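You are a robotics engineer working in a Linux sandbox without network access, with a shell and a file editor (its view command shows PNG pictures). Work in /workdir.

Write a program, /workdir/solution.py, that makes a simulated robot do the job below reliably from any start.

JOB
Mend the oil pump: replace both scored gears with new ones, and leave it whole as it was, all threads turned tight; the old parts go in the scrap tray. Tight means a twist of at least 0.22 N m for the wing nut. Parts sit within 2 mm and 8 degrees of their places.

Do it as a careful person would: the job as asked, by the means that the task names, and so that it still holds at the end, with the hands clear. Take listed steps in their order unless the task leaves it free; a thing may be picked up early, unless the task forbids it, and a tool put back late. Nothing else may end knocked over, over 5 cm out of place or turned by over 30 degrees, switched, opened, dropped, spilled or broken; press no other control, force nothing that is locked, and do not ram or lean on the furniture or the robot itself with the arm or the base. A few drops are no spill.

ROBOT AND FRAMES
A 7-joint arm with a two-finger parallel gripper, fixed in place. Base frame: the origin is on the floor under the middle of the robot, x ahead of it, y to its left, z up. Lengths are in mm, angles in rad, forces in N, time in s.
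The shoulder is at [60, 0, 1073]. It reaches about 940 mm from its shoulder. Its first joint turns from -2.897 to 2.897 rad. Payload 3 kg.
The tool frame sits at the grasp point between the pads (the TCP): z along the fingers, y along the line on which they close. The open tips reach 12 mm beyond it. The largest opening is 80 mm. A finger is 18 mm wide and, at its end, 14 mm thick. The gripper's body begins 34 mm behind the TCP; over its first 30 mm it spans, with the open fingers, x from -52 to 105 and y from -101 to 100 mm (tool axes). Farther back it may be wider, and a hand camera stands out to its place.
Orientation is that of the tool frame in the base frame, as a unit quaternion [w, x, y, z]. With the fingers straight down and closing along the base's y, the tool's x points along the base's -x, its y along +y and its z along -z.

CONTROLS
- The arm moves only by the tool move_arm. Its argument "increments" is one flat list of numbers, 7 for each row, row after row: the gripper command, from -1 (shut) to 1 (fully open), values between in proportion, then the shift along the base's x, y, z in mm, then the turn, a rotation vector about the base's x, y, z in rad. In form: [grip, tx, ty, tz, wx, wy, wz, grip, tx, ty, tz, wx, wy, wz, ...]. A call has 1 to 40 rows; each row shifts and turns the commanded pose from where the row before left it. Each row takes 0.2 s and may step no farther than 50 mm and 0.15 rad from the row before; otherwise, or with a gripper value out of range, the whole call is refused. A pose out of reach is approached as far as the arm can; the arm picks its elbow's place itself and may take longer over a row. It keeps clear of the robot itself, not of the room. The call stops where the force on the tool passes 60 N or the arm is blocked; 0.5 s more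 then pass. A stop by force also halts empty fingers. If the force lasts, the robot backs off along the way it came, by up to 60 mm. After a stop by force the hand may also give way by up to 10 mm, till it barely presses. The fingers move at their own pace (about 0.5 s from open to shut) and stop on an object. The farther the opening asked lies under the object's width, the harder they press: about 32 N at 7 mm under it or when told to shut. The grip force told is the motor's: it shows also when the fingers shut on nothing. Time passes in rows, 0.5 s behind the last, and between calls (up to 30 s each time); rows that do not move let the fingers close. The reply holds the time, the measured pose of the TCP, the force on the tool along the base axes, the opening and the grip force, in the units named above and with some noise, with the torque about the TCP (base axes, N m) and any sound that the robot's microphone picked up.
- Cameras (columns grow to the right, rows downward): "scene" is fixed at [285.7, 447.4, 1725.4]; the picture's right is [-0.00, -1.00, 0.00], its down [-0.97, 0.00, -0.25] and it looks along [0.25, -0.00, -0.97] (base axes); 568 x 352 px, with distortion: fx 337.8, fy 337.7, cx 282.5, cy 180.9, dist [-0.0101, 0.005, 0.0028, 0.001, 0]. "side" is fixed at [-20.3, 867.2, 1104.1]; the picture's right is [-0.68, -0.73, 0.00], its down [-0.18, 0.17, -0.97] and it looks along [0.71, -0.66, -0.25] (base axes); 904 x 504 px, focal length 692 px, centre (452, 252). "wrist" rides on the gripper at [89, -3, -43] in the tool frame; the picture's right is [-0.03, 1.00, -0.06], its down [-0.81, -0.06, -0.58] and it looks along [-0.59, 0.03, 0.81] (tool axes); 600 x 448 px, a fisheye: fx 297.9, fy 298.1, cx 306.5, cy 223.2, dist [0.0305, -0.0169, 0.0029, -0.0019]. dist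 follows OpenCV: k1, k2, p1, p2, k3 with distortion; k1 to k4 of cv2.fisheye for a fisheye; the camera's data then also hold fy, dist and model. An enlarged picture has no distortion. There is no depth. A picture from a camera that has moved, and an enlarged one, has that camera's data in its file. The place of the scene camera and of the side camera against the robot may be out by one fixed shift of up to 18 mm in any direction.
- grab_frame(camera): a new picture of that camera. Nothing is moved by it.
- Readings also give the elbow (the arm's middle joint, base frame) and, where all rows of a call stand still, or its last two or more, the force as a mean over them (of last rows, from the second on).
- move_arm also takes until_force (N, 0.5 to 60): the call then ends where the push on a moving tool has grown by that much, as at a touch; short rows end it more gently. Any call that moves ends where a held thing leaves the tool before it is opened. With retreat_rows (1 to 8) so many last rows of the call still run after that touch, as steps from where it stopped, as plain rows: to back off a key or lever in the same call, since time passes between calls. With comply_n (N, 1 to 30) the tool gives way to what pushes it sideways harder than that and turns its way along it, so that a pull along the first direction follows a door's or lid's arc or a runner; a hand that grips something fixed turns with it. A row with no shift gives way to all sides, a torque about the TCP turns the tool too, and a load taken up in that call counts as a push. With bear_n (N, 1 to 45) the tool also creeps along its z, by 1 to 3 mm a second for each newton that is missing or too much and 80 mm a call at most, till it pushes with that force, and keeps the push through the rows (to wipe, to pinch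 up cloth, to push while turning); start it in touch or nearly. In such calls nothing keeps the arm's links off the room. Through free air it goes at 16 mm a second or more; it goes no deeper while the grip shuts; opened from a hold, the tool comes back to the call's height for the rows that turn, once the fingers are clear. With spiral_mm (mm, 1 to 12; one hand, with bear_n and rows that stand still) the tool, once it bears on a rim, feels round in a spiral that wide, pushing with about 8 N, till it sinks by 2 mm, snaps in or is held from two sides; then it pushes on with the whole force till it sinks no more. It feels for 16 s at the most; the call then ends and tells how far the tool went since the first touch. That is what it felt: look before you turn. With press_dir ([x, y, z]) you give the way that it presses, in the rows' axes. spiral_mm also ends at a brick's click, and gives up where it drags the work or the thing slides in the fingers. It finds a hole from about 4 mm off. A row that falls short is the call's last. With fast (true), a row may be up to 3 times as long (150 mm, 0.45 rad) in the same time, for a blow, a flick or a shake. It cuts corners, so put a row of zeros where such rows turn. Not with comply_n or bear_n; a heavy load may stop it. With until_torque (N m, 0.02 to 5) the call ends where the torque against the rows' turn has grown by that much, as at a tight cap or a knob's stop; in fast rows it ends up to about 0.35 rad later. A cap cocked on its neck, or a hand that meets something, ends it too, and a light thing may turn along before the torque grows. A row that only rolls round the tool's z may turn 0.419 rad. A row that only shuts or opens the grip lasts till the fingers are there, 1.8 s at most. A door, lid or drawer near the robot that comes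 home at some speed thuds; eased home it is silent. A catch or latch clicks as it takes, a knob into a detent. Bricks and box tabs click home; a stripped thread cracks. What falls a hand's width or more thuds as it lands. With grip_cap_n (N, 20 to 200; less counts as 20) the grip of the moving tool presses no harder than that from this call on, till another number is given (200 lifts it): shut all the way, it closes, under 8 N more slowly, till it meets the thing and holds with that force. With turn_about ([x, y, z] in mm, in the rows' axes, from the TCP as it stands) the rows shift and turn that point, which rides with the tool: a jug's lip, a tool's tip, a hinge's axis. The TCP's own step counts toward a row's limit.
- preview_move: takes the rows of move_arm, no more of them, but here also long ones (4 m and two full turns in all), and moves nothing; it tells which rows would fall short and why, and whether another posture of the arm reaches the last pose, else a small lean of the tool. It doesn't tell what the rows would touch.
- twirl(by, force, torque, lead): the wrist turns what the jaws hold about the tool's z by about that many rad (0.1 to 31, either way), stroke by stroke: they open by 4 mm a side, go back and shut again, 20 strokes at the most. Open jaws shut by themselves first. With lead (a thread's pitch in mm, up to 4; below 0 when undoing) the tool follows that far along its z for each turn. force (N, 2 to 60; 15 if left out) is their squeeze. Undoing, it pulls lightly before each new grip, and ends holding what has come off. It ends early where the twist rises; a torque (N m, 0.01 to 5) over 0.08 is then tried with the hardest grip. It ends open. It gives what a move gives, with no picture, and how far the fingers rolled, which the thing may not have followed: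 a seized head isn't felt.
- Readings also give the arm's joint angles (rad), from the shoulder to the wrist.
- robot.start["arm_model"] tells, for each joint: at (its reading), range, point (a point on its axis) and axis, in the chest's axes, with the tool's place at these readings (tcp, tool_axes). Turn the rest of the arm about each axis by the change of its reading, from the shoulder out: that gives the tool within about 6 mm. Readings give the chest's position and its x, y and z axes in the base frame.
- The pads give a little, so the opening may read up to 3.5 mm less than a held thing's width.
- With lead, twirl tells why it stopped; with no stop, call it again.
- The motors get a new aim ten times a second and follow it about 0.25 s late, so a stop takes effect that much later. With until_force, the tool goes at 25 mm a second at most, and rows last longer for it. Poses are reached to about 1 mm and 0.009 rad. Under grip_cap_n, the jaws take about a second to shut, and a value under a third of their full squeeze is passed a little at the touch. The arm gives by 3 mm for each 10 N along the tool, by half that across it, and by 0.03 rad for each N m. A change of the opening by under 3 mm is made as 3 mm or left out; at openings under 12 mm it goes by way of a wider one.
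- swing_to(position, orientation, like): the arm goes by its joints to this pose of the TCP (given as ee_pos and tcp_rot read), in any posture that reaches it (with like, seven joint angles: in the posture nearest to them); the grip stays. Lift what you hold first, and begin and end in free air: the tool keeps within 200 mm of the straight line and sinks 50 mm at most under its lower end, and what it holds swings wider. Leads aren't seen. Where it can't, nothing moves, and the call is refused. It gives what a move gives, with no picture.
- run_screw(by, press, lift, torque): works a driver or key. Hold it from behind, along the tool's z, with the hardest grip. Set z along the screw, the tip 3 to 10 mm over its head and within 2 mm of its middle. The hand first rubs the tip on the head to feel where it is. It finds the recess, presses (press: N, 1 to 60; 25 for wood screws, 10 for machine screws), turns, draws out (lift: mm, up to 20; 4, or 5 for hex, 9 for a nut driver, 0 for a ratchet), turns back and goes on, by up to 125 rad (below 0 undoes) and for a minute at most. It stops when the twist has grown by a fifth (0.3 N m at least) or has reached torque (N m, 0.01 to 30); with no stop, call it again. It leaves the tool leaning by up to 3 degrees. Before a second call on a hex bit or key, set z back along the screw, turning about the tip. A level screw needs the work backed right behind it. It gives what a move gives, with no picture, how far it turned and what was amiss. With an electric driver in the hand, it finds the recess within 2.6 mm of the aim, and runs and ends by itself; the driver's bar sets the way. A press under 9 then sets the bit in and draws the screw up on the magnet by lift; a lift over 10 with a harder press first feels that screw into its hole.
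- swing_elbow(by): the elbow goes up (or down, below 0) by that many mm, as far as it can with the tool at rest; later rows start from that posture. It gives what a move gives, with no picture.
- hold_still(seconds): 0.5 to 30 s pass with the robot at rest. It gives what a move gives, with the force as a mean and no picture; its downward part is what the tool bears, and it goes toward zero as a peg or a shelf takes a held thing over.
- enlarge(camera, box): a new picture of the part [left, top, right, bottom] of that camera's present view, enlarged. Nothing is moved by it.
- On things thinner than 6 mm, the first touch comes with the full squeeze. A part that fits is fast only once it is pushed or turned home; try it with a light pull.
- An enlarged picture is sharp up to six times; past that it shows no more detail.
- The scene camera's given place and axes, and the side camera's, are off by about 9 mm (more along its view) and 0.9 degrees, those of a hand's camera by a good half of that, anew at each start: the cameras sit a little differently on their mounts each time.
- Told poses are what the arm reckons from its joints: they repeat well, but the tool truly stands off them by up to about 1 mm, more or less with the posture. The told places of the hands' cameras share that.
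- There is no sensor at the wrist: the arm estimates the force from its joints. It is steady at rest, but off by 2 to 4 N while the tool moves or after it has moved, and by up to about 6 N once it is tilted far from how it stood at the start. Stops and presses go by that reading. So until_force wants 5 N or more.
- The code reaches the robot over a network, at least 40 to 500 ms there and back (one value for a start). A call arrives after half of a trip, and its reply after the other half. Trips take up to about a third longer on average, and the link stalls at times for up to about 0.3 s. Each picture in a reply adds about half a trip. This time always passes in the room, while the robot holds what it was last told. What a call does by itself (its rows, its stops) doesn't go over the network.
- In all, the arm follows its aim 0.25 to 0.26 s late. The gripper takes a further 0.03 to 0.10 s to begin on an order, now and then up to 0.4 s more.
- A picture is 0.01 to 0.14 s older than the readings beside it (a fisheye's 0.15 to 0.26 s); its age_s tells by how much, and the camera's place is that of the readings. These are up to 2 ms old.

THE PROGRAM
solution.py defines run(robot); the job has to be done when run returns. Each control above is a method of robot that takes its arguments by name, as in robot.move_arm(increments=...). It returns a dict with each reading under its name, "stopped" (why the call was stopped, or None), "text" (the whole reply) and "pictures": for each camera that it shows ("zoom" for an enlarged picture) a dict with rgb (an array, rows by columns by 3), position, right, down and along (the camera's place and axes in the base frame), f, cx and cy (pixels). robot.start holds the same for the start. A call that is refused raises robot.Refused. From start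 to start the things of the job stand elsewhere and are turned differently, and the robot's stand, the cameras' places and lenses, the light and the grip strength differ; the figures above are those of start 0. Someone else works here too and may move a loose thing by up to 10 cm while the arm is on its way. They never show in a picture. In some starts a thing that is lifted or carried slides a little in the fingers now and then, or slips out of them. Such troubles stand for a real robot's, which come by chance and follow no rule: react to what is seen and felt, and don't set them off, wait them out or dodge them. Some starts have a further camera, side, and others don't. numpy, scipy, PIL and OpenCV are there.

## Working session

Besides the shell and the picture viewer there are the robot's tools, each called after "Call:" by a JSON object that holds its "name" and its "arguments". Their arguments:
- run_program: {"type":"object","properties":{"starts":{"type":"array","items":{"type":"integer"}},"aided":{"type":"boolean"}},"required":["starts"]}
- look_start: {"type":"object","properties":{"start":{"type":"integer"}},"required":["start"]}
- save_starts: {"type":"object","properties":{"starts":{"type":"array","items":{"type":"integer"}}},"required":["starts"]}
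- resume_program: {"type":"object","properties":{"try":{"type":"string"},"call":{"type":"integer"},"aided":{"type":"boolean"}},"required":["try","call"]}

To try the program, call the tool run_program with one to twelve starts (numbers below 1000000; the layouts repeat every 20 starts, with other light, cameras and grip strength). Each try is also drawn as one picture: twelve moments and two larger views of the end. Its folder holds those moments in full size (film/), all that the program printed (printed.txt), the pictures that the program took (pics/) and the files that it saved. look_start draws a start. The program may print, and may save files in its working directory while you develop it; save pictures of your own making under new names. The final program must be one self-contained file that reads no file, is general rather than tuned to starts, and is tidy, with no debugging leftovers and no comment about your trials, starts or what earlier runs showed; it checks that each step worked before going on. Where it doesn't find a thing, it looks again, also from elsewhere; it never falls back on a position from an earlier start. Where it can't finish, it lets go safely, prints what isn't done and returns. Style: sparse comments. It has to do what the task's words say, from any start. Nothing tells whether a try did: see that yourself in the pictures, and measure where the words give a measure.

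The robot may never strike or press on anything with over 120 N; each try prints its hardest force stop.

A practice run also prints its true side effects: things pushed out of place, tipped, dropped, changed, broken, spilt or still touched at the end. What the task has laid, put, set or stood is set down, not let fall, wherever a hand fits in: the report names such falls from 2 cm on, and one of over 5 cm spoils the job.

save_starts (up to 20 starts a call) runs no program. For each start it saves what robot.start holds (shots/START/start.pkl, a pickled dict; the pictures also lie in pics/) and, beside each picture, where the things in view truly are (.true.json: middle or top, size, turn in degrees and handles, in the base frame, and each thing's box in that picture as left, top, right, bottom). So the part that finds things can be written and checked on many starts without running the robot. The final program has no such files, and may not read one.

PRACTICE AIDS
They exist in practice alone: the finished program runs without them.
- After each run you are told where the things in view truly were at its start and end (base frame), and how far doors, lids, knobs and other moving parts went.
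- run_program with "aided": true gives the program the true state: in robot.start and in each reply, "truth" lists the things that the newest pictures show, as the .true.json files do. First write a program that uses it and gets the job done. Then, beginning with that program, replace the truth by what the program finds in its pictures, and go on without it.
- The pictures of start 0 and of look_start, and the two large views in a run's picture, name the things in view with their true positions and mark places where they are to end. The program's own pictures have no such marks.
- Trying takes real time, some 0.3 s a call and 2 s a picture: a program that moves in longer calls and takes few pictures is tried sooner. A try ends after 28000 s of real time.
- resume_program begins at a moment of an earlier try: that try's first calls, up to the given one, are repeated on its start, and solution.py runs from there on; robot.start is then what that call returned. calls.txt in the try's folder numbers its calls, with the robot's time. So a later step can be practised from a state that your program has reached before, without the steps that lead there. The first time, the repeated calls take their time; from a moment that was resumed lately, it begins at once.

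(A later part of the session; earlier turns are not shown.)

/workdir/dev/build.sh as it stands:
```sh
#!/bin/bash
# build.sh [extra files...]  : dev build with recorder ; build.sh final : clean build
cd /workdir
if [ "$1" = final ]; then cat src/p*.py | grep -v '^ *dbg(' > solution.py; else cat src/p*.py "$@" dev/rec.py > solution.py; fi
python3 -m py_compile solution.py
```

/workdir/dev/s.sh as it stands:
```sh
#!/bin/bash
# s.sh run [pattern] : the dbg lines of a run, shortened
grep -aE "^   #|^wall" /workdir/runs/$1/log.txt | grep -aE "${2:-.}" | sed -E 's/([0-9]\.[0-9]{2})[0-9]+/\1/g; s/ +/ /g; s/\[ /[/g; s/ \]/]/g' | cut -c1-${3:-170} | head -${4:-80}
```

```bash
cd /workdir && cat src/p7_handling.py
```

```text
# ---------------------------------------------------------------- moving about

APPROACH = 32.0
Option = namedtuple("Option", "cost tool opening choice")


def effort(tool, most_lean=1.1):
    """How awkward a pose is for the arm; infinite if it is out of the question."""
    lean, roll = PI - tilt_of(tool), roll_of(tool)
    if lean > most_lean or stretch(tool) > 0.99 or not ROLL_RANGE[0] < roll < ROLL_RANGE[1]:
        return np.inf
    return 0.8 * lean + 1.5 * abs(tool[2, 1]) + 0.1 * abs(roll - 0.3) + 12 * max(stretch(tool) - 0.96, 0)


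class Pilot:
    """Picks poses that the arm can take and gets it there clear of the things on the bench."""

    def __init__(self, arm, bench):
        self.arm, self.bench = arm, bench
        self.held, self.in_hand = None, None

    def choose(self, options, part=None, margin=0.0, most_lean=1.1):
        """The best option that is in reach and leaves the hand clear, or None."""
        ranked = sorted(((option.cost + effort(option.tool, most_lean), option) for option in options),
                        key=lambda item: item[0])
        for clutter in (True, False):
            heights = grown(self.bench.heights(part, clutter), margin)
            roomy = grown(heights, 5)
            clear = ((cost + 0.4 * (self.bench.clearance(roomy, option.tool, option.opening) < margin), option)
                     for cost, option in ranked if cost < np.inf
                     if all(self.bench.clearance(heights, backed(option.tool, back), option.opening) > margin
                            for back in (0, 15, APPROACH)))
            for _, option in sorted(itertools.islice(clear, 25), key=lambda item: item[0]):
                if self.arm.reaches(raised(option.tool, 60), option.tool):
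                    return option
        return None

    def travel(self, target):
        """Up, across and down to the target; a held part is carried no higher than is needed."""
        arm, start = self.arm, self.arm.aim
        heights = grown(self.bench.heights(self.held), 14)
        load = [apply(self.in_hand, self.held.shape.corners)] if self.held else []
        needed = [step[2, 3] + (16 if self.held else 50) - self.bench.clearance(heights, step, arm.width, load)
                  for step in [start] + between(start, target, 10)]
        height = max(*needed, target[2, 3] if self.held else self.bench.level + 100, min(start[2, 3], target[2, 3]))
        way = [raised(end, max(height - end[2, 3], 0)) for end in (start, target)] + [target]
        rows = []
        for leg, pace in zip(zip([start] + way, way), (20, 35, 20)):
            if not np.allclose(*leg, atol=1e-3):
                rows += arm.rows_between(*leg, pace) + [arm.row()]
        done = arm.send(rows + [arm.row()])
        self.check_hold()
        if not done:
            raise Mishap("the arm was stopped on its way")

    def check_hold(self):
        if self.held:
            self.held.pose = self.arm.tool @ self.in_hand
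            if self.arm.width < 0.8:
                part, self.held = self.held, None
                raise Mishap(f"the {part.name} slipped out of the fingers")

    def hover(self, point, distance, yaw, slant):
        """Takes a wide picture of the bench round the point, from as near above it as the arm gets."""
        station = self.arm.viewpoint(point, distance, yaw, slant=slant)
        while stretch(station) > 0.97:
            station = pose(-10 * level(bearing(station[:3, 3]))) @ station
        room = self.bench.clearance(grown(self.bench.heights(self.held), 20), station, self.arm.width)
        self.travel(raised(station, max(60 - room, 0)))

    def scan(self):
        pump, snaps = self.bench.pump, []
        for x in (-270, 0, 270):
            self.hover(apply(pump, (x, -30, 0)), 420, heading(pump[:3, 1]), 0.4)
            snaps.append(self.bench.snap(self.held))
        self.bench.digest(snaps)


# ---------------------------------------------------------------- finding the parts

GOOD_FIT, SURE_FIT = 0.48, 0.64
SEARCH_REACH = 45.0


def best_of(fits):
    return max(fits, key=lambda item: item[0])


def gap(shape, first, second):
    return np.linalg.norm(apply(first, shape.corners) - apply(second, shape.corners), axis=1).max()


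def looks_brown(view, shape, frame):
    pixels = view.project(apply(frame, (shape.bulk[::5] + shape.middle) / 2))
    col, row = np.clip(pixels, 0, view.size - 1).astype(int).T
    red, _, blue = view.rgb[row, col].mean(0) + 1
    dbg("colour", np.log(red / blue))
    return bool(red > 1.55 * blue)


class Finder:
    def __init__(self, pilot):
        self.pilot, self.arm, self.bench = pilot, pilot.arm, pilot.bench
        self.views = []

    def others(self, part):
        return [(self.bench.housing, self.bench.pump)] + [
            (other.shape, other.pose) for other in self.bench.parts if other is not part and other.pose is not None]

    def screens(self, part, view):
        back = inv(view.frame)
        return self.arm.fingers(view) + [(shape, back @ frame) for shape, frame in self.others(part)]

    def hidden(self, part, points, eye):
        return np.any([shape.hides(apply(inv(frame), points), apply(inv(frame), eye))
                       for shape, frame in self.others(part)], 0)

    def sunk(self, part, places):
        """For each pose, the share of the part that would lie inside the bench or another thing."""
        points = np.array([apply(place, part.shape.bulk[::len(part.shape.bulk) // 400]) for place in places])
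        inside = [shape.contains(apply(inv(frame), points)) for shape, frame in self.others(part)]
        return np.any(inside + [points[..., 2] < self.bench.level], 0).mean(1)

    def inspect(self, part, point, radius, earlier=()):
        """Goes where the point shows well, from another side than in the earlier views, and looks."""
        arm, ahead = self.arm, bearing(point)
        sides = [unit(view.frame[:3, 3] - point) for view in earlier]
        marks = point + np.c_[arc(8, count=6), np.full(6, 6)]
        options = []
        for distance, roll, lean in itertools.product((170, 230, 320), np.arange(-1.3, 3, 0.7), (0, 0.35, 0.6)):
            distance = max(distance, 2.4 * radius)
            tool = arm.viewpoint(point, distance, ahead + roll, -lean * level(ahead + PI / 2), slant=0.5)
            eye = arm.camera(tool)[:3, 3]
            hidden = self.hidden(part, marks, eye).mean()
            alike = sum(max(0.6 - np.linalg.norm(unit(eye - point) - side), 0) for side in sides)
            options.append(Option(distance / 150 + 3 * hidden + 4 * alike + 0.1 * abs(roll - roll_of(arm.aim)),
                                  tool, arm.width, None))
        best = self.pilot.choose(options, margin=14)
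        if best is None:
            return None
        self.pilot.travel(best.tool)
        return arm.look(point, radius)

    def refine(self, part, guess, views, spreads=(2, 1.4, 1, 0.7, 0.5, 0.35)):
        middle = part.shape.middle
        x, agreement = fit([(view, part.shape) for view in views],
                           lambda x: [inv(view.frame) @ nudged(guess, x, middle) for view in views],
                           (6, 6, 6, 0.1, 0.1, 0.1), spreads, lambda view: self.screens(part, view))
        found = nudged(guess, x, middle)
        return score_of(agreement) - 2 * max(self.sunk(part, [found])[0] - 0.15, 0), found

    def best_fit(self, part, view, guesses):
        return best_of([(0, part.seat)] + [self.refine(part, guess, [view]) for guess in guesses])

    def confirm(self, part, view, guesses):
        """Tells whether the part shows in this view and in a second one; notes its pose if so."""
        score, found = self.best_fit(part, view, guesses)
        middle = apply(found, part.shape.middle)
        dbg("spot", part.name, round(score, 2), middle, np.degrees(tilt_of(found)).round(1), self.sunk(part, [found]))
        if score < GOOD_FIT or part.brown not in (None, looks_brown(view, part.shape, found)):
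            return False
        views = [view, self.inspect(part, middle, part.shape.radius + 14, [view]) or view]
        score, found = self.refine(part, found, views, (3, 2, 1.4, 1, 0.7, 0.5, 0.35))
        dbg("confirm", part.name, round(score, 2), apply(inv(self.bench.pump), found[:3, 3]), np.degrees(tilt_of(found)).round(1), np.degrees(heading((inv(self.bench.pump) @ found)[:3, 0])).round(1), self.sunk(part, [found]))
        if score > GOOD_FIT:
            part.pose, self.views = found, views
        return score > GOOD_FIT

    def is_at(self, part, place):
        view = self.inspect(part, apply(place, part.shape.middle), part.shape.radius + 22)
        if view is None:
            return False
        guesses = [place @ spin(angle) for angle in np.arange(0, part.kind.period, 3.5 / part.shape.radius)]
        found = search(view, part.shape, guesses, 12, part.kind.cell, self.screens(part, view))
        return self.confirm(part, view, found[:4])

    def landed(self, part, view, guesses):
        """Those of the guesses that come to rest on something when slid a little along the line of sight."""
        for guess in guesses:
            sight = unit(apply(guess, part.shape.middle) - view.frame[:3, 3])
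            places = [pose(depth * sight) @ guess for depth in range(-16, 19, 2)]
            sunk = self.sunk(part, places)
            last = np.flatnonzero(sunk < sunk.min() + 0.01)[-1]
            if sunk.min() < 0.1 and last < len(places) - 1:
                yield places[last]

    def lies_in(self, part, view, heights):
        """Looks for the part on ground of these heights: in its poses of rest or, where it is uneven, anyhow."""
        step, rests, period = 3.5 * part.kind.cell / part.shape.radius, part.kind.rests, part.kind.period
        if np.ptp(heights) > 6:
            tilts = np.arange(10, 45 if period > PI else 175, 12)
            rests = rests + rest_poses(part.shape, [*itertools.product(tilts, range(0, round(np.degrees(period)), 18))])
        steps = np.round((heights - heights.min()) / 24)
        grounds = [view.on_level(view.centre, np.mean(heights[steps == s])) - 8 * UP
                   for s in np.unique(steps) if np.mean(steps == s) > 0.08]
        guesses = [pose(ground, angle * UP) @ rest for ground in grounds for rest in rests
                   for angle in np.arange(0, period if tilt_of(rest) < 0.1 else 2 * PI, step)]
        found = search(view, part.shape, guesses, SEARCH_REACH, part.kind.cell, self.screens(part, view), True)
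        count = 3 + int(np.sqrt(len(found)) / 2)
        return self.confirm(part, view, itertools.islice(self.landed(part, view, found[:12 * count]), count))

    def locate(self, part):
        """Finds the part: where it was last known, or else anywhere on the bench."""
        if self.is_at(part, part.pose) or apart(part.middle, part.seat[:3, 3]) < 30 and self.is_at(part, part.seat):
            return
        self.pilot.scan()
        self.hunt(part, part.middle)

    def hunt(self, part, near):
        """Looks where something stands out from the bench, then all over it, outward from a point."""
        surface = self.bench.surface(part)
        distance = np.linalg.norm((surface - near)[:, :2], axis=1)
        points = np.vstack([*self.bench.odd_spots(part), surface[np.argsort(distance)[:np.sum(distance < 380)]]])
        unseen = np.ones(len(points), bool)
        while unseen.any():
            self.arm.raise_elbow()
            point = points[unseen][0]
            seen = np.linalg.norm(points - point, axis=1) < 15
            view = self.inspect(part, point, part.shape.radius + SEARCH_REACH + 7)
            if view is not None:
                aside = np.abs(apply(inv(view.frame), points)[:, :2]).max(1)
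                seen |= (aside < SEARCH_REACH - 5) & ~self.hidden(part, points, view.frame[:3, 3])
                if self.lies_in(part, view, points[seen, 2]):
                    return
            unseen &= ~seen
        raise Mishap(f"the {part.name} was not found")

    def check_in_hand(self):
        """Measures how the held part sits in the fingers; False if it cannot be made out."""
        arm, pilot, part = self.arm, self.pilot, self.pilot.held
        pilot.check_hold()
        view = arm.look(part.middle, part.shape.radius + 18)
        sight = unit(part.middle - view.frame[:3, 3])
        across = np.cross(sight, arm.tool[:3, 1])

        def slides(start, *ranges):
            return [nudged(start, np.r_[shift * across + depth * sight, pitch * arm.tool[:3, 1]], part.shape.middle)
                    @ spin(angle) for shift, depth, pitch, angle in itertools.product(*ranges)]

        fits = [self.refine(part, part.pose, [view])]
        if fits[0][0] < SURE_FIT or gap(part.shape, fits[0][1], part.pose) > 2:
            guesses = slides(part.pose, [0], (0, -6, 6, 12), np.linspace(-1.5, 1.5, 21), np.linspace(-0.26, 0.26, 5))
            guesses = search(view, part.shape, guesses, (2, 22), part.kind.cell, self.screens(part, view))[:12]
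            guesses += slides(part.pose, range(-12, 13, 3), (-3, 5), (-0.2, 0, 0.2), [0])
            for _ in range(3):
                fits.append(self.best_fit(part, view, guesses))
                guesses = slides(best_of(fits)[1], (-1.5, 1.5), (-3, 3), (-0.08, 0.08), (-0.08, 0.08))
        score, found = self.refine(part, best_of(fits)[1], [view])
        dbg("in hand", part.name, len(fits), round(score, 2), apply(inv(arm.tool) @ found, part.shape.middle) - apply(pilot.in_hand, part.shape.middle), np.degrees(rotvec((inv(arm.tool) @ found @ inv(pilot.in_hand))[:3, :3])))
        if score > GOOD_FIT:
            part.pose = max(part.twins(found), key=lambda twin: np.sum(twin[:3, :3] * part.pose[:3, :3]))
            pilot.in_hand = inv(arm.tool) @ part.pose
        return score > GOOD_FIT

    def find_tray(self):
        bench, pilot = self.bench, self.pilot
        for _ in range(5):
            if bench.tray is not None:
                before = bench.tray[:3, 3]
                pilot.hover(before + TRAY_RIM * UP, 185, bearing(before), 0.45)
                if pilot.held:
                    self.check_in_hand()
                if bench.see_tray(bench.snap(pilot.held)):
                    if apart(before, bench.tray[:3, 3]) < 12:
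                        return
                    continue
            pilot.scan()
        raise Mishap("the scrap tray was not found")


# ---------------------------------------------------------------- picking and placing

FEELS = [(0, 0, 0), (0, 0, 0), (-0.7, 0, 0), (0.7, 0, 0), (0, -0.7, 0), (0, 0.7, 0), (0, 0, 1.3), (0, 0, -1.3),
         (1, 1, 0), (-1, -1, 0), (1, -1, 0), (-1, 1, 0)]


class Hand:
    def __init__(self, finder):
        self.finder, self.pilot, self.arm, self.bench = finder, finder.pilot, finder.arm, finder.bench
        self.as_taken, self.failed = None, []

    def pick_up(self, part, height):
        """Grips a part that has just been located and lifts it."""
        arm, pilot = self.arm, self.pilot
        options = []
        for grasp in part.kind.grasps + part.rough_grasps():
            tool = part.pose @ grasp.frame
            failures = sum(np.linalg.norm((tool - other)[:3, 3]) < 15 and tool[:3, 1] @ other[:3, 1] > 0.8
                           for other in self.failed)
            options.append(Option(grasp.cost + 4 * failures ** 2, tool, grasp.opening, grasp))
        best = pilot.choose(options, part)
        if best is None:
            raise Mishap(f"the {part.name} cannot be gripped where it is")
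        grasp = best.choice
        dbg("grasp", part.name, grasp.cost, np.degrees(PI - tilt_of(best.tool)).round(), roll_of(best.tool), stretch(best.tool))
        self.failed.append(best.tool)
        pilot.travel(backed(best.tool, APPROACH))
        arm.grip(grasp.opening)
        view = arm.look(part.middle, part.shape.radius + 12)
        score, found = self.finder.refine(part, part.pose, [view])
        if score < GOOD_FIT or np.linalg.norm(apply(found, part.shape.middle) - part.middle) > 4:
            raise Mishap(f"the {part.name} is no longer where it was")
        part.pose = self.finder.refine(part, found, self.finder.views + [view])[1]
        self.reach_in(part.pose @ grasp.frame, 0.6)
        if not 0.5 * grasp.width < arm.grip(0) < grasp.width + 4:
            arm.grip(grasp.opening)
            arm.move(backed(arm.aim, APPROACH), pace=10)
            raise Mishap(f"the fingers did not close on the {part.name} as they should")
        self.hold(part, grasp, height)
        self.failed.clear()

    def reach_in(self, tool, within):
        arm = self.arm
        arm.settle(backed(tool, 22), within + 0.2)
        if not (arm.move(tool, pace=5, until_force=12) and arm.correct(tool, within)):
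            arm.move(backed(tool, APPROACH), pace=10)
            raise Mishap("the open fingers met something")

    def hold(self, part, grasp, height):
        self.pilot.held, self.pilot.in_hand = part, inv(grasp.frame)
        self.as_taken = resting(part.shape, part.pose)
        done = self.arm.shift(height * UP, pace=5, until_force=45)
        self.pilot.check_hold()
        if not done:
            self.release()
            raise Mishap(f"the {part.name} does not come up")

    def release(self):
        arm, pilot = self.arm, self.pilot
        pilot.check_hold()
        pilot.held = None
        arm.grip(arm.width + 10)
        arm.move(backed(arm.aim, APPROACH), pace=8)

    def touch_down(self, tool, force=10):
        """Lowers the hand till it touches, 5 mm under that pose at most; returns its height over the pose."""
        arm = self.arm
        if arm.aim[2, 3] < tool[2, 3] + 4 or arm.move(raised(tool, 3), pace=3, until_force=force):
            arm.move(raised(tool, -5), pace=1, until_force=7)
        self.pilot.check_hold()
        return arm.tool[2, 3] - tool[2, 3]

    def laying(self, spots):
        """The best way to lay the held part on one of the spots: as upright as can be, and easy to take again."""
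        bench, part, to_tool = self.bench, self.pilot.held, inv(self.pilot.in_hand)
        heights = grown(bench.heights(part), 8)
        rests = [(2 * tilt_of(rest), rest) for rest in part.kind.rests + part.kind.leanings] + [(7, self.as_taken)]
        options = []
        for cost, rest in rests:
            twins = [twin for twin in (part.twins(rest) if cost else [rest]) if abs((twin @ to_tool)[2, 1]) < 0.45]
            again = min(part.kind.grasps, key=lambda grasp: grasp.cost + 99 * (
                bench.clearance(0 * heights, pose(bench.pump[:3, 3]) @ rest @ grasp.frame, grasp.opening) < 0.5))
            for (rank, spot), angle in itertools.product(enumerate(spots), np.arange(24) * PI / 12):
                site = pose(spot, angle * UP)
                later = site @ rest @ again.frame
                handy = effort(later) < np.inf and bench.clearance(heights, later, again.opening) > 0
                options += [Option(cost + 0.1 * rank + (0.5 * effort(later) if handy else 2), site @ twin @ to_tool,
                                   self.arm.width + 10, site @ twin) for twin in twins]
        best = self.pilot.choose(options, part)
        if best is None:
            raise Mishap(f"there is no room to set the {part.name} down")
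        dbg("laying", part.name, np.degrees(tilt_of(best.choice)).round(), np.degrees(PI - tilt_of(best.tool)).round(), roll_of(best.tool), stretch(best.tool))
        return best.choice

    def carry(self, plan, height):
        """Brings the held part over the place that plan gives, planning anew if it slides on the way."""
        pilot, part = self.pilot, self.pilot.held
        for _ in range(3):
            place = plan()
            if place is None:
                break
            pilot.travel(raised(place, height) @ inv(pilot.in_hand))
            expected = part.pose
            self.finder.check_in_hand()
            if gap(part.shape, part.pose, expected) < 3:
                break
        return place

    def set_down(self, spots, height=18):
        place = self.carry(lambda: self.laying(spots), height)
        tool = place @ inv(self.pilot.in_hand)
        self.arm.move(raised(tool, height))
        if self.touch_down(tool) > 5:
            self.arm.shift(height * UP)
            self.bench.avoid(place[:3, 3])
            raise Mishap(f"the {self.pilot.held.name} met something on its way down")
        self.release()

    def park(self):
        part = self.pilot.held
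        self.set_down(self.bench.free_spots(part, part.shape.radius / 2 + 55, part.middle))

    def insert(self, seat, entry, slack):
        """Lowers the held part into its seat from entry mm above it; parks it if the grip does not suit."""
        arm, pilot, part = self.arm, self.pilot, self.pilot.held

        def plan():
            options = [Option(0, twin @ inv(pilot.in_hand), arm.width + 10, twin) for twin in seats]
            best = pilot.choose(options, part, most_lean=0.55)
            return best and best.choice

        seats = [seat @ spin(angle) for angle in np.arange(0, 2 * PI - 0.01, part.kind.seat_period)]
        seat = self.carry(plan, entry + 16)
        if seat is None:
            return self.park()
        for x, y, around in FEELS:
            tool = pose((x, y, 0)) @ seat @ spin(around / part.shape.radius) @ inv(pilot.in_hand)
            arm.settle(raised(tool, min(entry + 4, part.pose[2, 3] - seat[2, 3])))
            short = self.touch_down(tool, 16)
            dbg("insert", part.name, short)
            if short < slack:
                return self.release()
            arm.shift(5 * UP, pace=5, rest=2)
            if not self.finder.check_in_hand():
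                break
        arm.move(raised(tool, entry + 16), pace=5)
        raise Mishap(f"the {part.name} does not go into its place")
```

```bash
cd /workdir && cat src/p8_job.py dev/rec.py dev/drop_any.py
```

```text
# ---------------------------------------------------------------- wing nuts

TIGHT = 0.22
TWIST_AIM = 2.5 * TIGHT
SHORTEST_THREAD = 4.0


class Threads:
    """Turns wing nuts by half turns, holding them by the hub and rising clear of the cover in between."""

    def __init__(self, hand):
        self.hand, self.arm, self.pilot = hand, hand.arm, hand.pilot

    def take(self, nut, way):
        """Grips the nut with the wrist wound back for a stroke that way; returns the stroke's angle."""
        arm, grasp = self.arm, nut.kind.grasps[0]
        end = bearing(nut.seat[:3, 3]) + EASY_ROLL + way * PI / 2
        angle = way * (0.6 + (way * (end - heading(nut.pose[:3, 0])) - 0.6) % PI)
        nut.pose = pose((*nut.seat[:2, 3], nut.pose[2, 3]), (end - angle) * UP)
        tool = nut.pose @ grasp.frame
        if np.linalg.norm(arm.aim[:3, 3] - tool[:3, 3]) > 30:
            self.pilot.travel(backed(tool, APPROACH))
            arm.opening = grasp.opening
        self.hand.reach_in(tool, 0.8)
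        if abs(arm.grip(0) - grasp.width) > 3:
            self.let_go(nut)
            raise Mishap("the fingers did not close on a wing nut's hub")
        return angle

    def stroke(self, nut, angle, step, **options):
        arm, before = self.arm, self.arm.tool
        count = int(abs(angle) / step) + 1
        done = arm.send([arm.row(PITCH * angle / (2 * PI) / count * UP, angle / count * UP)] * count, **options)
        turned = angle if done else roll_of(arm.tool) - roll_of(before)
        nut.pose = raised(nut.pose, PITCH * turned / (2 * PI)) @ spin(turned)
        return done

    def let_go(self, nut):
        self.arm.opening = nut.kind.grasps[0].opening
        self.arm.send([self.arm.row(), self.arm.row(11 * UP), self.arm.row(11 * UP)])

    def comes_off(self):
        """A light pull on the gripped nut."""
        arm, before = self.arm, self.arm.tool
        arm.shift(5 * UP, pace=2.6)
        if arm.tool[2, 3] - before[2, 3] > 1.3:
            return True
        arm.shift(-5 * UP)
        return False

    def undo(self, nut):
        """Unscrews the nut and lifts it off its stud."""
        if nut.over_seat() > SHORTEST_THREAD:
            # A nut that only rests on the start of the thread jams if it is turned outward.
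            for _ in range(2):
                self.stroke(nut, self.take(nut, -1), 0.4)
                self.let_go(nut)
        while nut.over_seat() < 17:
            if not self.stroke(nut, self.take(nut, 1), 0.4):
                self.let_go(nut)
                raise Mishap("the hand was stopped while it turned a wing nut")
            dbg("undo", nut.over_seat())
            if nut.over_seat() > SHORTEST_THREAD and self.comes_off():
                return self.hand.hold(nut, nut.kind.grasps[0], 16)
            self.let_go(nut)
        raise Mishap("a wing nut does not come off")

    def tighten(self, nut):
        """Runs the nut down and turns it on, bit by bit, till the twist is well over what counts as tight."""
        arm, idle = self.arm, [0.0]
        while nut.over_seat() > -2.5:
            angle = self.take(nut, -1)
            if len(idle) == 1:
                arm.shift(-1.2 * UP)
            idle.append(arm.twist)
            end = roll_of(arm.tool) + angle
            free = self.stroke(nut, angle, 0.15 if nut.over_seat() < 1.3 * PITCH else 0.4, until_torque=0.45)
            dbg("tighten", nut.over_seat(), free, arm.twist)
            twists = [0, 0]
            while not free and roll_of(arm.tool) > end - 0.4:
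                if not self.stroke(nut, -0.1, 0.06):
                    break
                twists.append(arm.twist - np.mean(idle))
                if np.mean(twists[-3:]) > TWIST_AIM:
                    dbg("twist", np.mean(twists[-3:]), np.mean(idle))
                    return self.let_go(nut)
            self.let_go(nut)
        raise Mishap("a wing nut does not get tight")


# ---------------------------------------------------------------- the job

SEATED = 3.0


class Job:
    """Each step first looks at its part and returns True if all is as it should be; else it acts."""

    def __init__(self, robot):
        self.robot, self.arm, self.pilot = robot, Arm(robot), None
        self.tight = set()
        self.todo = ([("find the pump", self.find_pump), ("find the new gears", self.find_gears)]
                     + [(f"take off wing nut {i + 1}", self.take_off_nut, i) for i in range(3)]
                     + [("take off the cover", self.take_off_cover)]
                     + [(f"put scored gear {i + 1} in the scrap tray", self.scrap_gear, i) for i in range(2)]
                     + [(f"fit new gear {i + 1}", self.fit_gear, i) for i in range(2)]
                     + [("put the cover back", self.fit_cover)]
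                     + [(f"fit and tighten wing nut {i + 1}", self.fit_nut, i) for i in range(3)]
                     + [(f"see that scored gear {i + 1} is still in the tray", self.scrap_gear, i) for i in range(2)])

    def find_pump(self):
        pump, size = Survey(self.arm).run()
        dbg("RESULT", pump[:3, 3], np.degrees(heading(pump[:3, 0])), size)
        self.size = size
        self.bench = Bench(self.arm, pump, size)
        self.pilot = Pilot(self.arm, self.bench)
        self.finder = Finder(self.pilot)
        self.hand = Hand(self.finder)
        self.threads = Threads(self.hand)

        def seat(x, y, z, angle=0.0):
            return pump @ pose(size * np.array([x, y, z]), angle * UP)

        nut, gear = nut_kind(size), gear_kind(size)
        studs = [seat(*stud, FACE + LID) for stud in STUDS]
        bores = [seat(*bore, GEAR_FOOT, i * TOOTH / 2) for i, bore in enumerate(BORES)]
        self.cover = Part("cover", cover_kind(size), seat(0, 0, FACE), seat(0, 0, FACE))
        self.nuts = [Part("wing nut", nut, place, place) for place in studs]
        self.old = [Part("scored gear", gear, place, place, brown=True) for place in bores]
        self.new = [Part("new gear", gear, None, place, brown=False) for place in bores]
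        self.bench.parts = [self.cover] + self.nuts + self.old + self.new
        return True

    def find_gears(self):
        self.pilot.scan()
        for gear in self.new:
            if gear.pose is None:
                self.finder.hunt(gear, self.bench.pump[:3, 3])
        return True

    def is_aside(self, part):
        return apart(part.middle, self.bench.pump[:3, 3]) > 130 and tilt_of(part.pose) < 0.2

    def take_off_nut(self, index):
        nut = self.nuts[index]
        self.finder.locate(nut)
        if self.is_aside(nut):
            return True
        if nut.over_seat() < 14:
            self.threads.undo(nut)
        else:
            self.hand.pick_up(nut, 10)
        self.hand.park()
        return False

    def take_off_cover(self):
        self.finder.locate(self.cover)
        if self.is_aside(self.cover):
            return True
        self.hand.pick_up(self.cover, 32)
        self.hand.park()
        return False

    def scrap_gear(self, index):
        gear = self.old[index]
        if gear.over_seat() > SEATED:
            self.finder.find_tray()
        self.finder.locate(gear)
        if self.bench.depth_in_tray(gear.middle) > 20 and gear.middle[2] < self.bench.level + 45:
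            return True
        self.hand.pick_up(gear, 40)
        self.finder.find_tray()
        self.hand.set_down(self.bench.tray_spots(gear), 45)
        return False

    def fit_gear(self, index):
        gear, mate = self.new[index], self.new[1 - index]
        self.finder.locate(gear)
        if gear.over_seat() < SEATED:
            return True
        mesh = heading(mate.seat[:3, 0]) - heading(mate.pose[:3, 0]) if mate.over_seat() < SEATED else 0.0
        self.hand.pick_up(gear, 10)
        self.hand.insert(gear.seat @ spin(mesh), (FACE - GEAR_FOOT) * self.size, 2.5)
        return False

    def fit_cover(self):
        cover = self.cover
        self.finder.locate(cover)
        if cover.over_seat() < SEATED:
            return True
        self.hand.pick_up(cover, 10)
        self.hand.insert(cover.seat, (GEAR_FOOT + GEAR_LENGTH - FACE) * self.size, 2.5)
        return False

    def fit_nut(self, index):
        nut = self.nuts[index]
        self.finder.locate(nut)
        stud = (STUD_TOP - FACE - LID) * self.size
        if nut in self.tight:
            if nut.over_seat() < SEATED:
                return True
            self.tight.remove(nut)
            self.threads.undo(nut)
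        elif nut.over_seat() < stud - 3:
            self.threads.tighten(nut)
            self.tight.add(nut)
            return False
        else:
            self.hand.pick_up(nut, 10)
        self.hand.insert(raised(nut.seat, stud / 2), stud / 2, stud / 2 - 4)
        return False

    def work(self):
        while self.todo:
            name, step, *arguments = self.todo[0]
            dbg("STEP", name, checkpoint(self))
            self.attempt(step, arguments)
            self.todo.pop(0)

    def attempt(self, step, arguments):
        mishaps = []
        for _ in range(14):
            try:
                if self.pilot and self.pilot.held:
                    self.hand.park()
                self.arm.raise_elbow()
                if step(*arguments):
                    return
            except Exception as mishap:
                dbg("MISHAP", mishap, "" if isinstance(mishap, Mishap) else "CRASH " + _tb.format_exc())
                mishaps.append(str(mishap))
                if mishaps.count(str(mishap)) > 3:
                    break
        raise Trouble(mishaps[-1] if mishaps else "it does not come out right")

    def withdraw(self):
        """Sets down what is still held and lifts the hand clear."""
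        arm = self.arm
        if self.pilot is None:
            return
        if self.pilot.held:
            try:
                self.hand.park()
            except (Trouble, self.robot.Refused):
                arm.shift((self.bench.level + FINGER_TIP - arm.tool[2, 3]) * UP, pace=3, until_force=8)
                arm.grip(arm.width + 10)
        arm.shift(max(self.bench.level + 220 - arm.tool[2, 3], 0) * UP, pace=20)


def run(robot):
    job = Job(robot)
    try:
        job.work()
        print("The pump is mended.")
    except Trouble as trouble:
        print(f"Stopped: {trouble}. Not done: " + "; ".join(name for name, *_ in job.todo) + ".")
    job.withdraw()


# ======== development recorder
import pickle as _pk, time as _tm, traceback as _tb
np.set_printoptions(precision=2, suppress=True, linewidth=200)
class _Rec:
    def __init__(s, robot):
        s._r = robot; s.start = robot.start; s.Refused = robot.Refused; s.n = 0; s.t = 0
        s.f = open('log.pkl', 'wb'); s.txt = open('log.txt', 'w'); s.put('start', {}, robot.start)
    def put(s, name, kw, r):
        q = {k: v for k, v in r.items() if k != 'pictures'}
        q['pictures'] = {c: {k: (cv2.imencode('.jpg', v, [1, 97, cv2.IMWRITE_JPEG_SAMPLING_FACTOR, cv2.IMWRITE_JPEG_SAMPLING_FACTOR_444])[1] if k == 'rgb' else v) for k, v in p.items()} for c, p in r.get('pictures', {}).items()}
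        _pk.dump((name, kw, q), s.f); s.f.flush()
        s.t = r.get('time', s.t)
        who = '<'.join(f.name for f in _tb.extract_stack()[::-1] if f.filename == _tb.extract_stack()[-1].filename and f.name not in ('put', 'call', 'send', 'run', '_run'))
        extra = [l[:110] for l in r['text'].split('\n') if not l.startswith(('time', 'ee_pos', 'tcp', 'contact', 'mean', 'wrist', 'width', 'gripper', 'joint', 'elbow', 'chest', 'stops so', 'taken')) and 'of its own' not in l]
        o = {k: v for k, v in kw.items() if k not in ('increments', 'box')}
        st = ' p%s F%s Tz%s w%s q7 %s' % (r['ee_pos'], r['contact_force'], r['wrist_torque'][2], r['width'], r['joint angles'][6]) if 'ee_pos' in r else ''
        print('%d t%.0f %s %s%s %s %s' % (s.n, s.t, name[:4], who[:70], st.replace(', ', ','), o or '', extra or ''), file=s.txt, flush=True)
    def __getattr__(s, name):
        def call(**kw):
            r = getattr(s._r, name)(**kw); s.n += 1; s.put(name, kw, r); return r
        return call
_run = run
def run(robot):
    global _R
    _R = _Rec(robot); t0 = _tm.time(); c0 = _tm.process_time()
    try: _run(_R)
    finally: print('wall %.0f cpu %.0f' % (_tm.time() - t0, _tm.process_time() - c0), file=_R.txt, flush=True)
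def dbg(*a): print('   #', *a, file=_R.txt, flush=True)
_fit = fit
def fit(*a, **k):
    x, ag = _fit(*a, **k)
    who = '<'.join(f.name for f in _tb.extract_stack()[-2:-6:-1])
    print('   ~fit', who, len(ag), 'score %.2f' % score_of(ag), x, file=_R.txt, flush=True)
    return x, ag
import io as _io, types as _ty
class _P(_pk.Pickler):
    def persistent_id(s, o):
        if isinstance(o, _Rec): return ('rec', '')
        if isinstance(o, (type, _ty.FunctionType)) and globals().get(getattr(o, '__name__', '')) is o and o.__module__ == _Rec.__module__: return ('g', o.__name__)
        if isinstance(o, View): return ('none', '')
def checkpoint(job):
    import gzip
    with gzip.open('job%04d.pkl.gz' % _R.n, 'wb', 1) as f: _P(f).dump(job)
    return _R.n
def restore(path, robot):
    import gzip
    class U(_pk.Unpickler):
        def persistent_load(s, p): return robot if p[0] == 'rec' else None if p[0] == 'none' else globals()[p[1]]
    return U(gzip.open(path)).load()

DROP_P = {"wing nut": 0.25, "cover": 0.5, "scored gear": 0.4, "new gear": 0.5}
_rng = None
_send = Arm.send
def _dropping(self, rows, **options):
    global _rng
    import sys
    caller = sys._getframe(1)
    if _rng is None: _rng = np.random.default_rng(int(abs(self.robot.start["ee_pos"][1]) * 10))
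    if caller.f_code.co_name == "travel" and caller.f_locals["self"].held and len(rows) > 6:
        pilot = caller.f_locals["self"]; part = pilot.held
        if _rng.random() < DROP_P[part.name] * 0.6 ** getattr(part, "drops", 0):
            part.drops = getattr(part, "drops", 0) + 1
            cut = int(_rng.integers(1, len(rows) - 2))
            _send(self, rows[:cut])
            dbg("DROP", part.name, apply(inv(pilot.bench.pump) @ self.tool, pilot.in_hand[:3, 3]), checkpoint(_job))
            self.opening = self.width + 14; _send(self, [self.row()] * 2)
            self.opening = 0; _send(self, [self.row()] * 2)
            return False
    return _send(self, rows, **options)
Arm.send = _dropping
_init = Job.__init__
def _keep(self, robot):
    global _job
    _job = self; _init(self, robot)
Job.__init__ = _keep
```

```bash
cd /workdir && dev/build.sh dev/drop_any.py && ls runs | tail -3 && df -h . | tail -1 && du -sh runs
```

```text
022_start117
022_start118
022_start119
/dev/vda        252G  8.1G   74G  10% /
6.5G	runs
```

```bash
cd /workdir && ls runs | tail -3 && grep -c DROP_P solution.py
```

```text
022_start117
022_start118
022_start119
2
```

Call:
{"name": "run_program", "arguments": {"starts": [108,109,117,118,119,112], "aided": true}}

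```text
start 108: the program ran to its end; ended at 5583 s after 2147 calls; force stops 0; side effects: op idler on the floor; op nut0 was dropped, not set down; picture: runs/023_start108/film.png
truly, at the start (base frame, mm): new gear middle [310.0, 771.0, 766.0], turned -110.0 degrees; new gear middle [392.0, 413.0, 766.0], turned 56.0 degrees; pump cover middle [527.0, 418.0, 810.0], turned -43.0 degrees; wing nut middle [465.0, 422.0, 815.0], turned -43.0 degrees; wing nut middle [536.0, 356.0, 817.0], turned -11.0 degrees; wing nut middle [554.0, 446.0, 816.0], turned 17.0 degrees; scored gear middle [510.0, 425.0, 793.0], turned -43.0 degrees; scored gear middle [536.0, 401.0, 793.0], turned -25.0 degrees; scrap tray top [733.0, 239.0, 739.0], turned -60.0 degrees; scrap tray middle [733.0, 239.0, 752.0], turned -60.0 degrees
truly, at the end (base frame, mm): new gear middle [510.0, 425.0, 793.0], turned 65.0 degrees; new gear middle [290.0, 350.0, 14.0], turned -21.0 degrees; pump cover middle [279.0, 451.0, 748.0], turned -105.0 degrees; wing nut middle [378.0, 479.0, 746.0], turned 105.0 degrees; wing nut middle [561.0, 242.0, 746.0], turned 45.0 degrees; wing nut middle [480.0, 243.0, 746.0], turned 51.0 degrees; scored gear middle [717.0, 253.0, 770.0], turned -95.0 degrees; scored gear middle [765.0, 192.0, 765.0], turned -64.0 degrees; scrap tray top [734.0, 238.0, 739.0], turned -60.0 degrees; scrap tray middle [734.0, 238.0, 752.0], turned -60.0 degrees
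Stopped: the new gear was not found. Not done: fit new gear 2; put the cover back; fit and tighten wing nut 1; fit and tighten wing nut 2; fit and tighten wing nut 3; see that scored gear 1 is still in the tray; see that scored gear 2 is still in the tray.

start 109: the program ran to its end; ended at 1944 s after 1282 calls; force stops 0; side effects: op idler worn was dropped, not set down; picture: runs/023_start109/film.png
truly, at the start (base frame, mm): new gear middle [411.0, 650.0, 762.0], turned 175.0 degrees; new gear middle [568.0, 492.0, 762.0], turned 22.0 degrees; pump cover middle [519.0, 356.0, 805.0], turned -49.0 degrees; wing nut middle [459.0, 367.0, 809.0], turned -49.0 degrees; wing nut middle [521.0, 296.0, 812.0], turned 56.0 degrees; wing nut middle [547.0, 381.0, 809.0], turned -49.0 degrees; scored gear middle [502.0, 365.0, 788.0], turned -49.0 degrees; scored gear middle [525.0, 339.0, 788.0], turned -31.0 degrees; scrap tray top [729.0, 183.0, 737.0], turned -45.0 degrees
truly, at the end (base frame, mm): new gear middle [502.0, 365.0, 788.0], turned 132.0 degrees; new gear middle [525.0, 339.0, 788.0], turned -175.0 degrees; pump cover middle [518.0, 356.0, 805.0], turned -49.0 degrees; wing nut middle [459.0, 367.0, 809.0], turned -43.0 degrees; wing nut middle [521.0, 296.0, 809.0], turned -55.0 degrees; wing nut middle [547.0, 381.0, 809.0], turned -136.0 degrees; scored gear middle [702.0, 200.0, 766.0], turned -111.0 degrees; scored gear middle [794.0, 163.0, 755.0], turned -83.0 degrees; scrap tray top [731.0, 183.0, 737.0], turned -45.0 degrees; scrap tray middle [731.0, 183.0, 751.0], turned -45.0 degrees; pump gasket box middle [1193.0, 183.0, 761.0], turned -65.0 degrees
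The pump is mended.

start 117: the program ran to its end; ended at 3073 s after 1534 calls; force stops 0; side effects: none; picture: runs/023_start117/film.png
truly, at the start (base frame, mm): new gear middle [360.0, 527.0, 772.0], turned -79.0 degrees; new gear middle [379.0, 822.0, 772.0], turned 11.0 degrees; pump cover middle [541.0, 517.0, 817.0], turned -42.0 degrees; wing nut middle [478.0, 520.0, 824.0], turned -106.0 degrees; wing nut middle [551.0, 454.0, 822.0], turned -42.0 degrees; wing nut middle [567.0, 546.0, 822.0], turned -42.0 degrees; scored gear middle [523.0, 524.0, 800.0], turned -42.0 degrees; scored gear middle [550.0, 500.0, 800.0], turned -24.0 degrees; scrap tray top [736.0, 345.0, 746.0], turned -49.0 degrees
truly, at the end (base frame, mm): new gear middle [523.0, 524.0, 800.0], turned -114.0 degrees; new gear middle [549.0, 500.0, 800.0], turned 48.0 degrees; pump cover middle [541.0, 517.0, 817.0], turned -42.0 degrees; wing nut middle [478.0, 520.0, 822.0], turned -42.0 degrees; wing nut middle [551.0, 454.0, 822.0], turned -35.0 degrees; wing nut middle [567.0, 546.0, 822.0], turned -23.0 degrees; scored gear middle [708.0, 356.0, 777.0], turned -81.0 degrees; scored gear middle [773.0, 302.0, 772.0], turned -17.0 degrees; scrap tray top [736.0, 345.0, 746.0], turned -49.0 degrees; scrap tray middle [736.0, 345.0, 761.0], turned -49.0 degrees; leaflet middle [678.0, 727.0, 879.0], turned -38.0 degrees
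The pump is mended.

start 118: the program ran to its end; ended at 1886 s after 1093 calls; force stops 0; side effects: none; picture: runs/023_start118/film.png
truly, at the start (base frame, mm): new gear middle [520.0, 292.0, 767.0], turned 65.0 degrees; new gear middle [334.0, 639.0, 767.0], turned 126.0 degrees; pump cover middle [615.0, 362.0, 810.0], turned -46.0 degrees; wing nut middle [555.0, 370.0, 817.0], turned -141.0 degrees; wing nut middle [620.0, 302.0, 814.0], turned -46.0 degrees; wing nut middle [642.0, 388.0, 814.0], turned -46.0 degrees; scored gear middle [598.0, 370.0, 794.0], turned -46.0 degrees; scrap tray top [800.0, 179.0, 742.0], turned -48.0 degrees
truly, at the end (base frame, mm): new gear middle [622.0, 345.0, 794.0], turned 116.0 degrees; new gear middle [598.0, 369.0, 794.0], turned 97.0 degrees; pump cover middle [615.0, 361.0, 810.0], turned -46.0 degrees; wing nut middle [555.0, 370.0, 814.0], turned -72.0 degrees; wing nut middle [620.0, 302.0, 814.0], turned -86.0 degrees; wing nut middle [642.0, 388.0, 814.0], turned -86.0 degrees; scored gear middle [775.0, 191.0, 767.0], turned 74.0 degrees; scored gear middle [818.0, 135.0, 771.0], turned -36.0 degrees; scrap tray top [808.0, 170.0, 742.0], turned -53.0 degrees; scrap tray middle [808.0, 170.0, 757.0], turned -53.0 degrees; leaflet middle [724.0, 544.0, 873.0], turned -39.0 degrees
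The pump is mended.

start 119: the program ran to its end; ended at 3674 s after 1625 calls; force stops 0; side effects: none; picture: runs/023_start119/film.png
truly, at the start (base frame, mm): new gear middle [236.0, 493.0, 765.0], turned -143.0 degrees; new gear middle [562.0, 513.0, 765.0], turned 10.0 degrees; pump cover middle [510.0, 368.0, 808.0], turned -39.0 degrees; wing nut middle [450.0, 368.0, 813.0], turned -39.0 degrees; wing nut middle [524.0, 309.0, 813.0], turned 125.0 degrees; wing nut middle [534.0, 398.0, 814.0], turned 52.0 degrees; scored gear middle [493.0, 374.0, 792.0], turned -39.0 degrees; scored gear middle [520.0, 352.0, 792.0], turned -21.0 degrees; scrap tray top [721.0, 224.0, 740.0], turned -27.0 degrees
truly, at the end (base frame, mm): new gear middle [520.0, 352.0, 792.0], turned -93.0 degrees; new gear middle [493.0, 374.0, 792.0], turned -2.0 degrees; pump cover middle [510.0, 368.0, 808.0], turned -38.0 degrees; wing nut middle [450.0, 368.0, 813.0], turned -156.0 degrees; wing nut middle [524.0, 309.0, 813.0], turned -15.0 degrees; wing nut middle [534.0, 398.0, 813.0], turned -7.0 degrees; scored gear middle [702.0, 227.0, 769.0], turned -111.0 degrees; scored gear middle [765.0, 189.0, 759.0], turned -75.0 degrees; scrap tray top [740.0, 216.0, 740.0], turned -30.0 degrees; scrap tray middle [740.0, 216.0, 754.0], turned -30.0 degrees; leaflet middle [752.0, 572.0, 877.0], turned -39.0 degrees
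The pump is mended.

start 112: the program ran to its end; ended at 944 s after 513 calls; force stops 0; side effects: op idler worn was dropped, not set down; op nut0 was dropped, not set down; picture: runs/023_start112/film.png
truly, at the start (base frame, mm): new gear middle [486.0, -154.0, 763.0], turned -174.0 degrees; new gear middle [606.0, -52.0, 763.0], turned -116.0 degrees; pump cover middle [616.0, -182.0, 807.0], turned -87.0 degrees; wing nut middle [576.0, -136.0, 811.0], turned -87.0 degrees; wing nut middle [581.0, -231.0, 813.0], turned 86.0 degrees; wing nut middle [654.0, -180.0, 811.0], turned -87.0 degrees; scored gear middle [609.0, -165.0, 790.0], turned -87.0 degrees; scored gear middle [611.0, -199.0, 790.0], turned -69.0 degrees; scrap tray top [650.0, -468.0, 738.0], turned -95.0 degrees
truly, at the end (base frame, mm): new gear middle [486.0, -154.0, 763.0], turned -174.0 degrees; new gear middle [606.0, -52.0, 763.0], turned -116.0 degrees; pump cover middle [493.0, -416.0, 746.0], turned -30.0 degrees; wing nut middle [543.0, 8.0, 744.0], turned 12.0 degrees; wing nut middle [535.0, -321.0, 744.0], turned 15.0 degrees; wing nut middle [719.0, -31.0, 744.0], turned -14.0 degrees; scored gear middle [638.0, -440.0, 758.0], turned -29.0 degrees; scored gear middle [731.0, -324.0, 752.0], turned -2.0 degrees; scrap tray top [650.0, -468.0, 738.0], turned -95.0 degrees; leaflet middle [848.0, -302.0, 868.0], turned -84.0 degrees; scrap tray middle [650.0, -468.0, 752.0], turned -95.0 degrees
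Stopped: the scored gear cannot be gripped where it is. Not done: put scored gear 2 in the scrap tray; fit new gear 1; fit new gear 2; put the cover back; fit and tighten wing nut 1; fit and tighten wing nut 2; fit and tighten wing nut 3; see that scored gear 1 is still in the tray; see that scored gear 2 is still in the tray.
```

```bash
cd /workdir && for s in 108 109 112 117 118 119; do echo == $s; dev/s.sh 023_start$s 'DROP|MISHAP|CRASH' 130 30; done
```

```text
== 108
 # DROP wing nut [-151.42 -49.57 103.59] 148
 # MISHAP the wing nut slipped out of the fingers 
 # MISHAP the wing nut slipped out of the fingers 
 # DROP scored gear [299.94 -9.96 59.81] 461
 # MISHAP the scored gear slipped out of the fingers 
 # DROP new gear [-18.01 0.17 81.23] 516
 # MISHAP the new gear slipped out of the fingers 
 # DROP new gear [20.45 16.69 137.06] 559
 # MISHAP the new gear slipped out of the fingers 
 # DROP new gear [-70.86 -65.48 105.93] 662
 # MISHAP the new gear slipped out of the fingers 
 # MISHAP the new gear was not found 
 # MISHAP the new gear was not found 
 # MISHAP the new gear was not found 
 # MISHAP the new gear was not found 
== 109
 # DROP wing nut [0.09 43.45 103.61] 372
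 # MISHAP the wing nut slipped out of the fingers 
 # DROP cover [0.43 -0.61 103.41] 419
 # MISHAP the cover slipped out of the fingers 
 # DROP scored gear [293.54 45.19 80.69] 511
 # MISHAP the scored gear slipped out of the fingers 
 # DROP new gear [-228.28 105.59 77.78] 562
 # MISHAP the new gear slipped out of the fingers 
 # DROP new gear [-68.73 133.85 101.18] 670
 # MISHAP the new gear slipped out of the fingers 
 # DROP new gear [75.64 -153.17 54.18] 748
 # MISHAP the new gear slipped out of the fingers 
 # DROP cover [-121.75 -26.61 103.11] 836
 # MISHAP the cover slipped out of the fingers 
== 112
 # DROP wing nut [-191.77 -57.98 102.28] 137
 # MISHAP the wing nut slipped out of the fingers 
 # DROP wing nut [135.19 -79.78 103.08] 224
 # MISHAP the wing nut slipped out of the fingers 
 # DROP scored gear [158.35 40.04 107.86] 389
 # MISHAP the scored gear slipped out of the fingers 
 # DROP scored gear [160.72 34.43 107.67] 457
 # MISHAP the scored gear slipped out of the fingers 
 # MISHAP the scored gear cannot be gripped where it is 
 # MISHAP the scored gear cannot be gripped where it is 
 # MISHAP the scored gear cannot be gripped where it is 
 # MISHAP the scored gear cannot be gripped where it is 
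== 117
 # DROP scored gear [292.02 5.48 71.45] 877
 # MISHAP the scored gear slipped out of the fingers 
 # DROP wing nut [-72.03 -160.31 104.53] 1049
 # MISHAP the wing nut slipped out of the fingers 
 # DROP wing nut [-49.17 -32.34 105.33] 1082
 # MISHAP the wing nut slipped out of the fingers 
 # DROP wing nut [28.29 -10.09 107.93] 1310
 # MISHAP the wing nut slipped out of the fingers 
== 118
 # DROP cover [-258.09 -82.7 102.38] 394
 # MISHAP the cover slipped out of the fingers 
 # DROP scored gear [31.9 11.84 106.96] 427
 # MISHAP the scored gear slipped out of the fingers 
 # MISHAP the scored gear is no longer where it was 
 # DROP scored gear [122.25 105.31 151.72] 491
 # MISHAP the scored gear slipped out of the fingers 
== 119
 # DROP wing nut [-138.45 -81.85 101.92] 694
 # MISHAP the wing nut slipped out of the fingers 
 # DROP cover [63.9 -22.72 102.04] 911
 # MISHAP the cover slipped out of the fingers 
 # DROP cover [236.41 -136.51 62.44] 941
 # MISHAP the cover slipped out of the fingers 
 # DROP scored gear [153.09 35.88 99.71] 1014
 # MISHAP the scored gear slipped out of the fingers 
 # DROP wing nut [-117.73 -67.27 100.72] 1254
 # MISHAP the wing nut slipped out of the fingers 
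```

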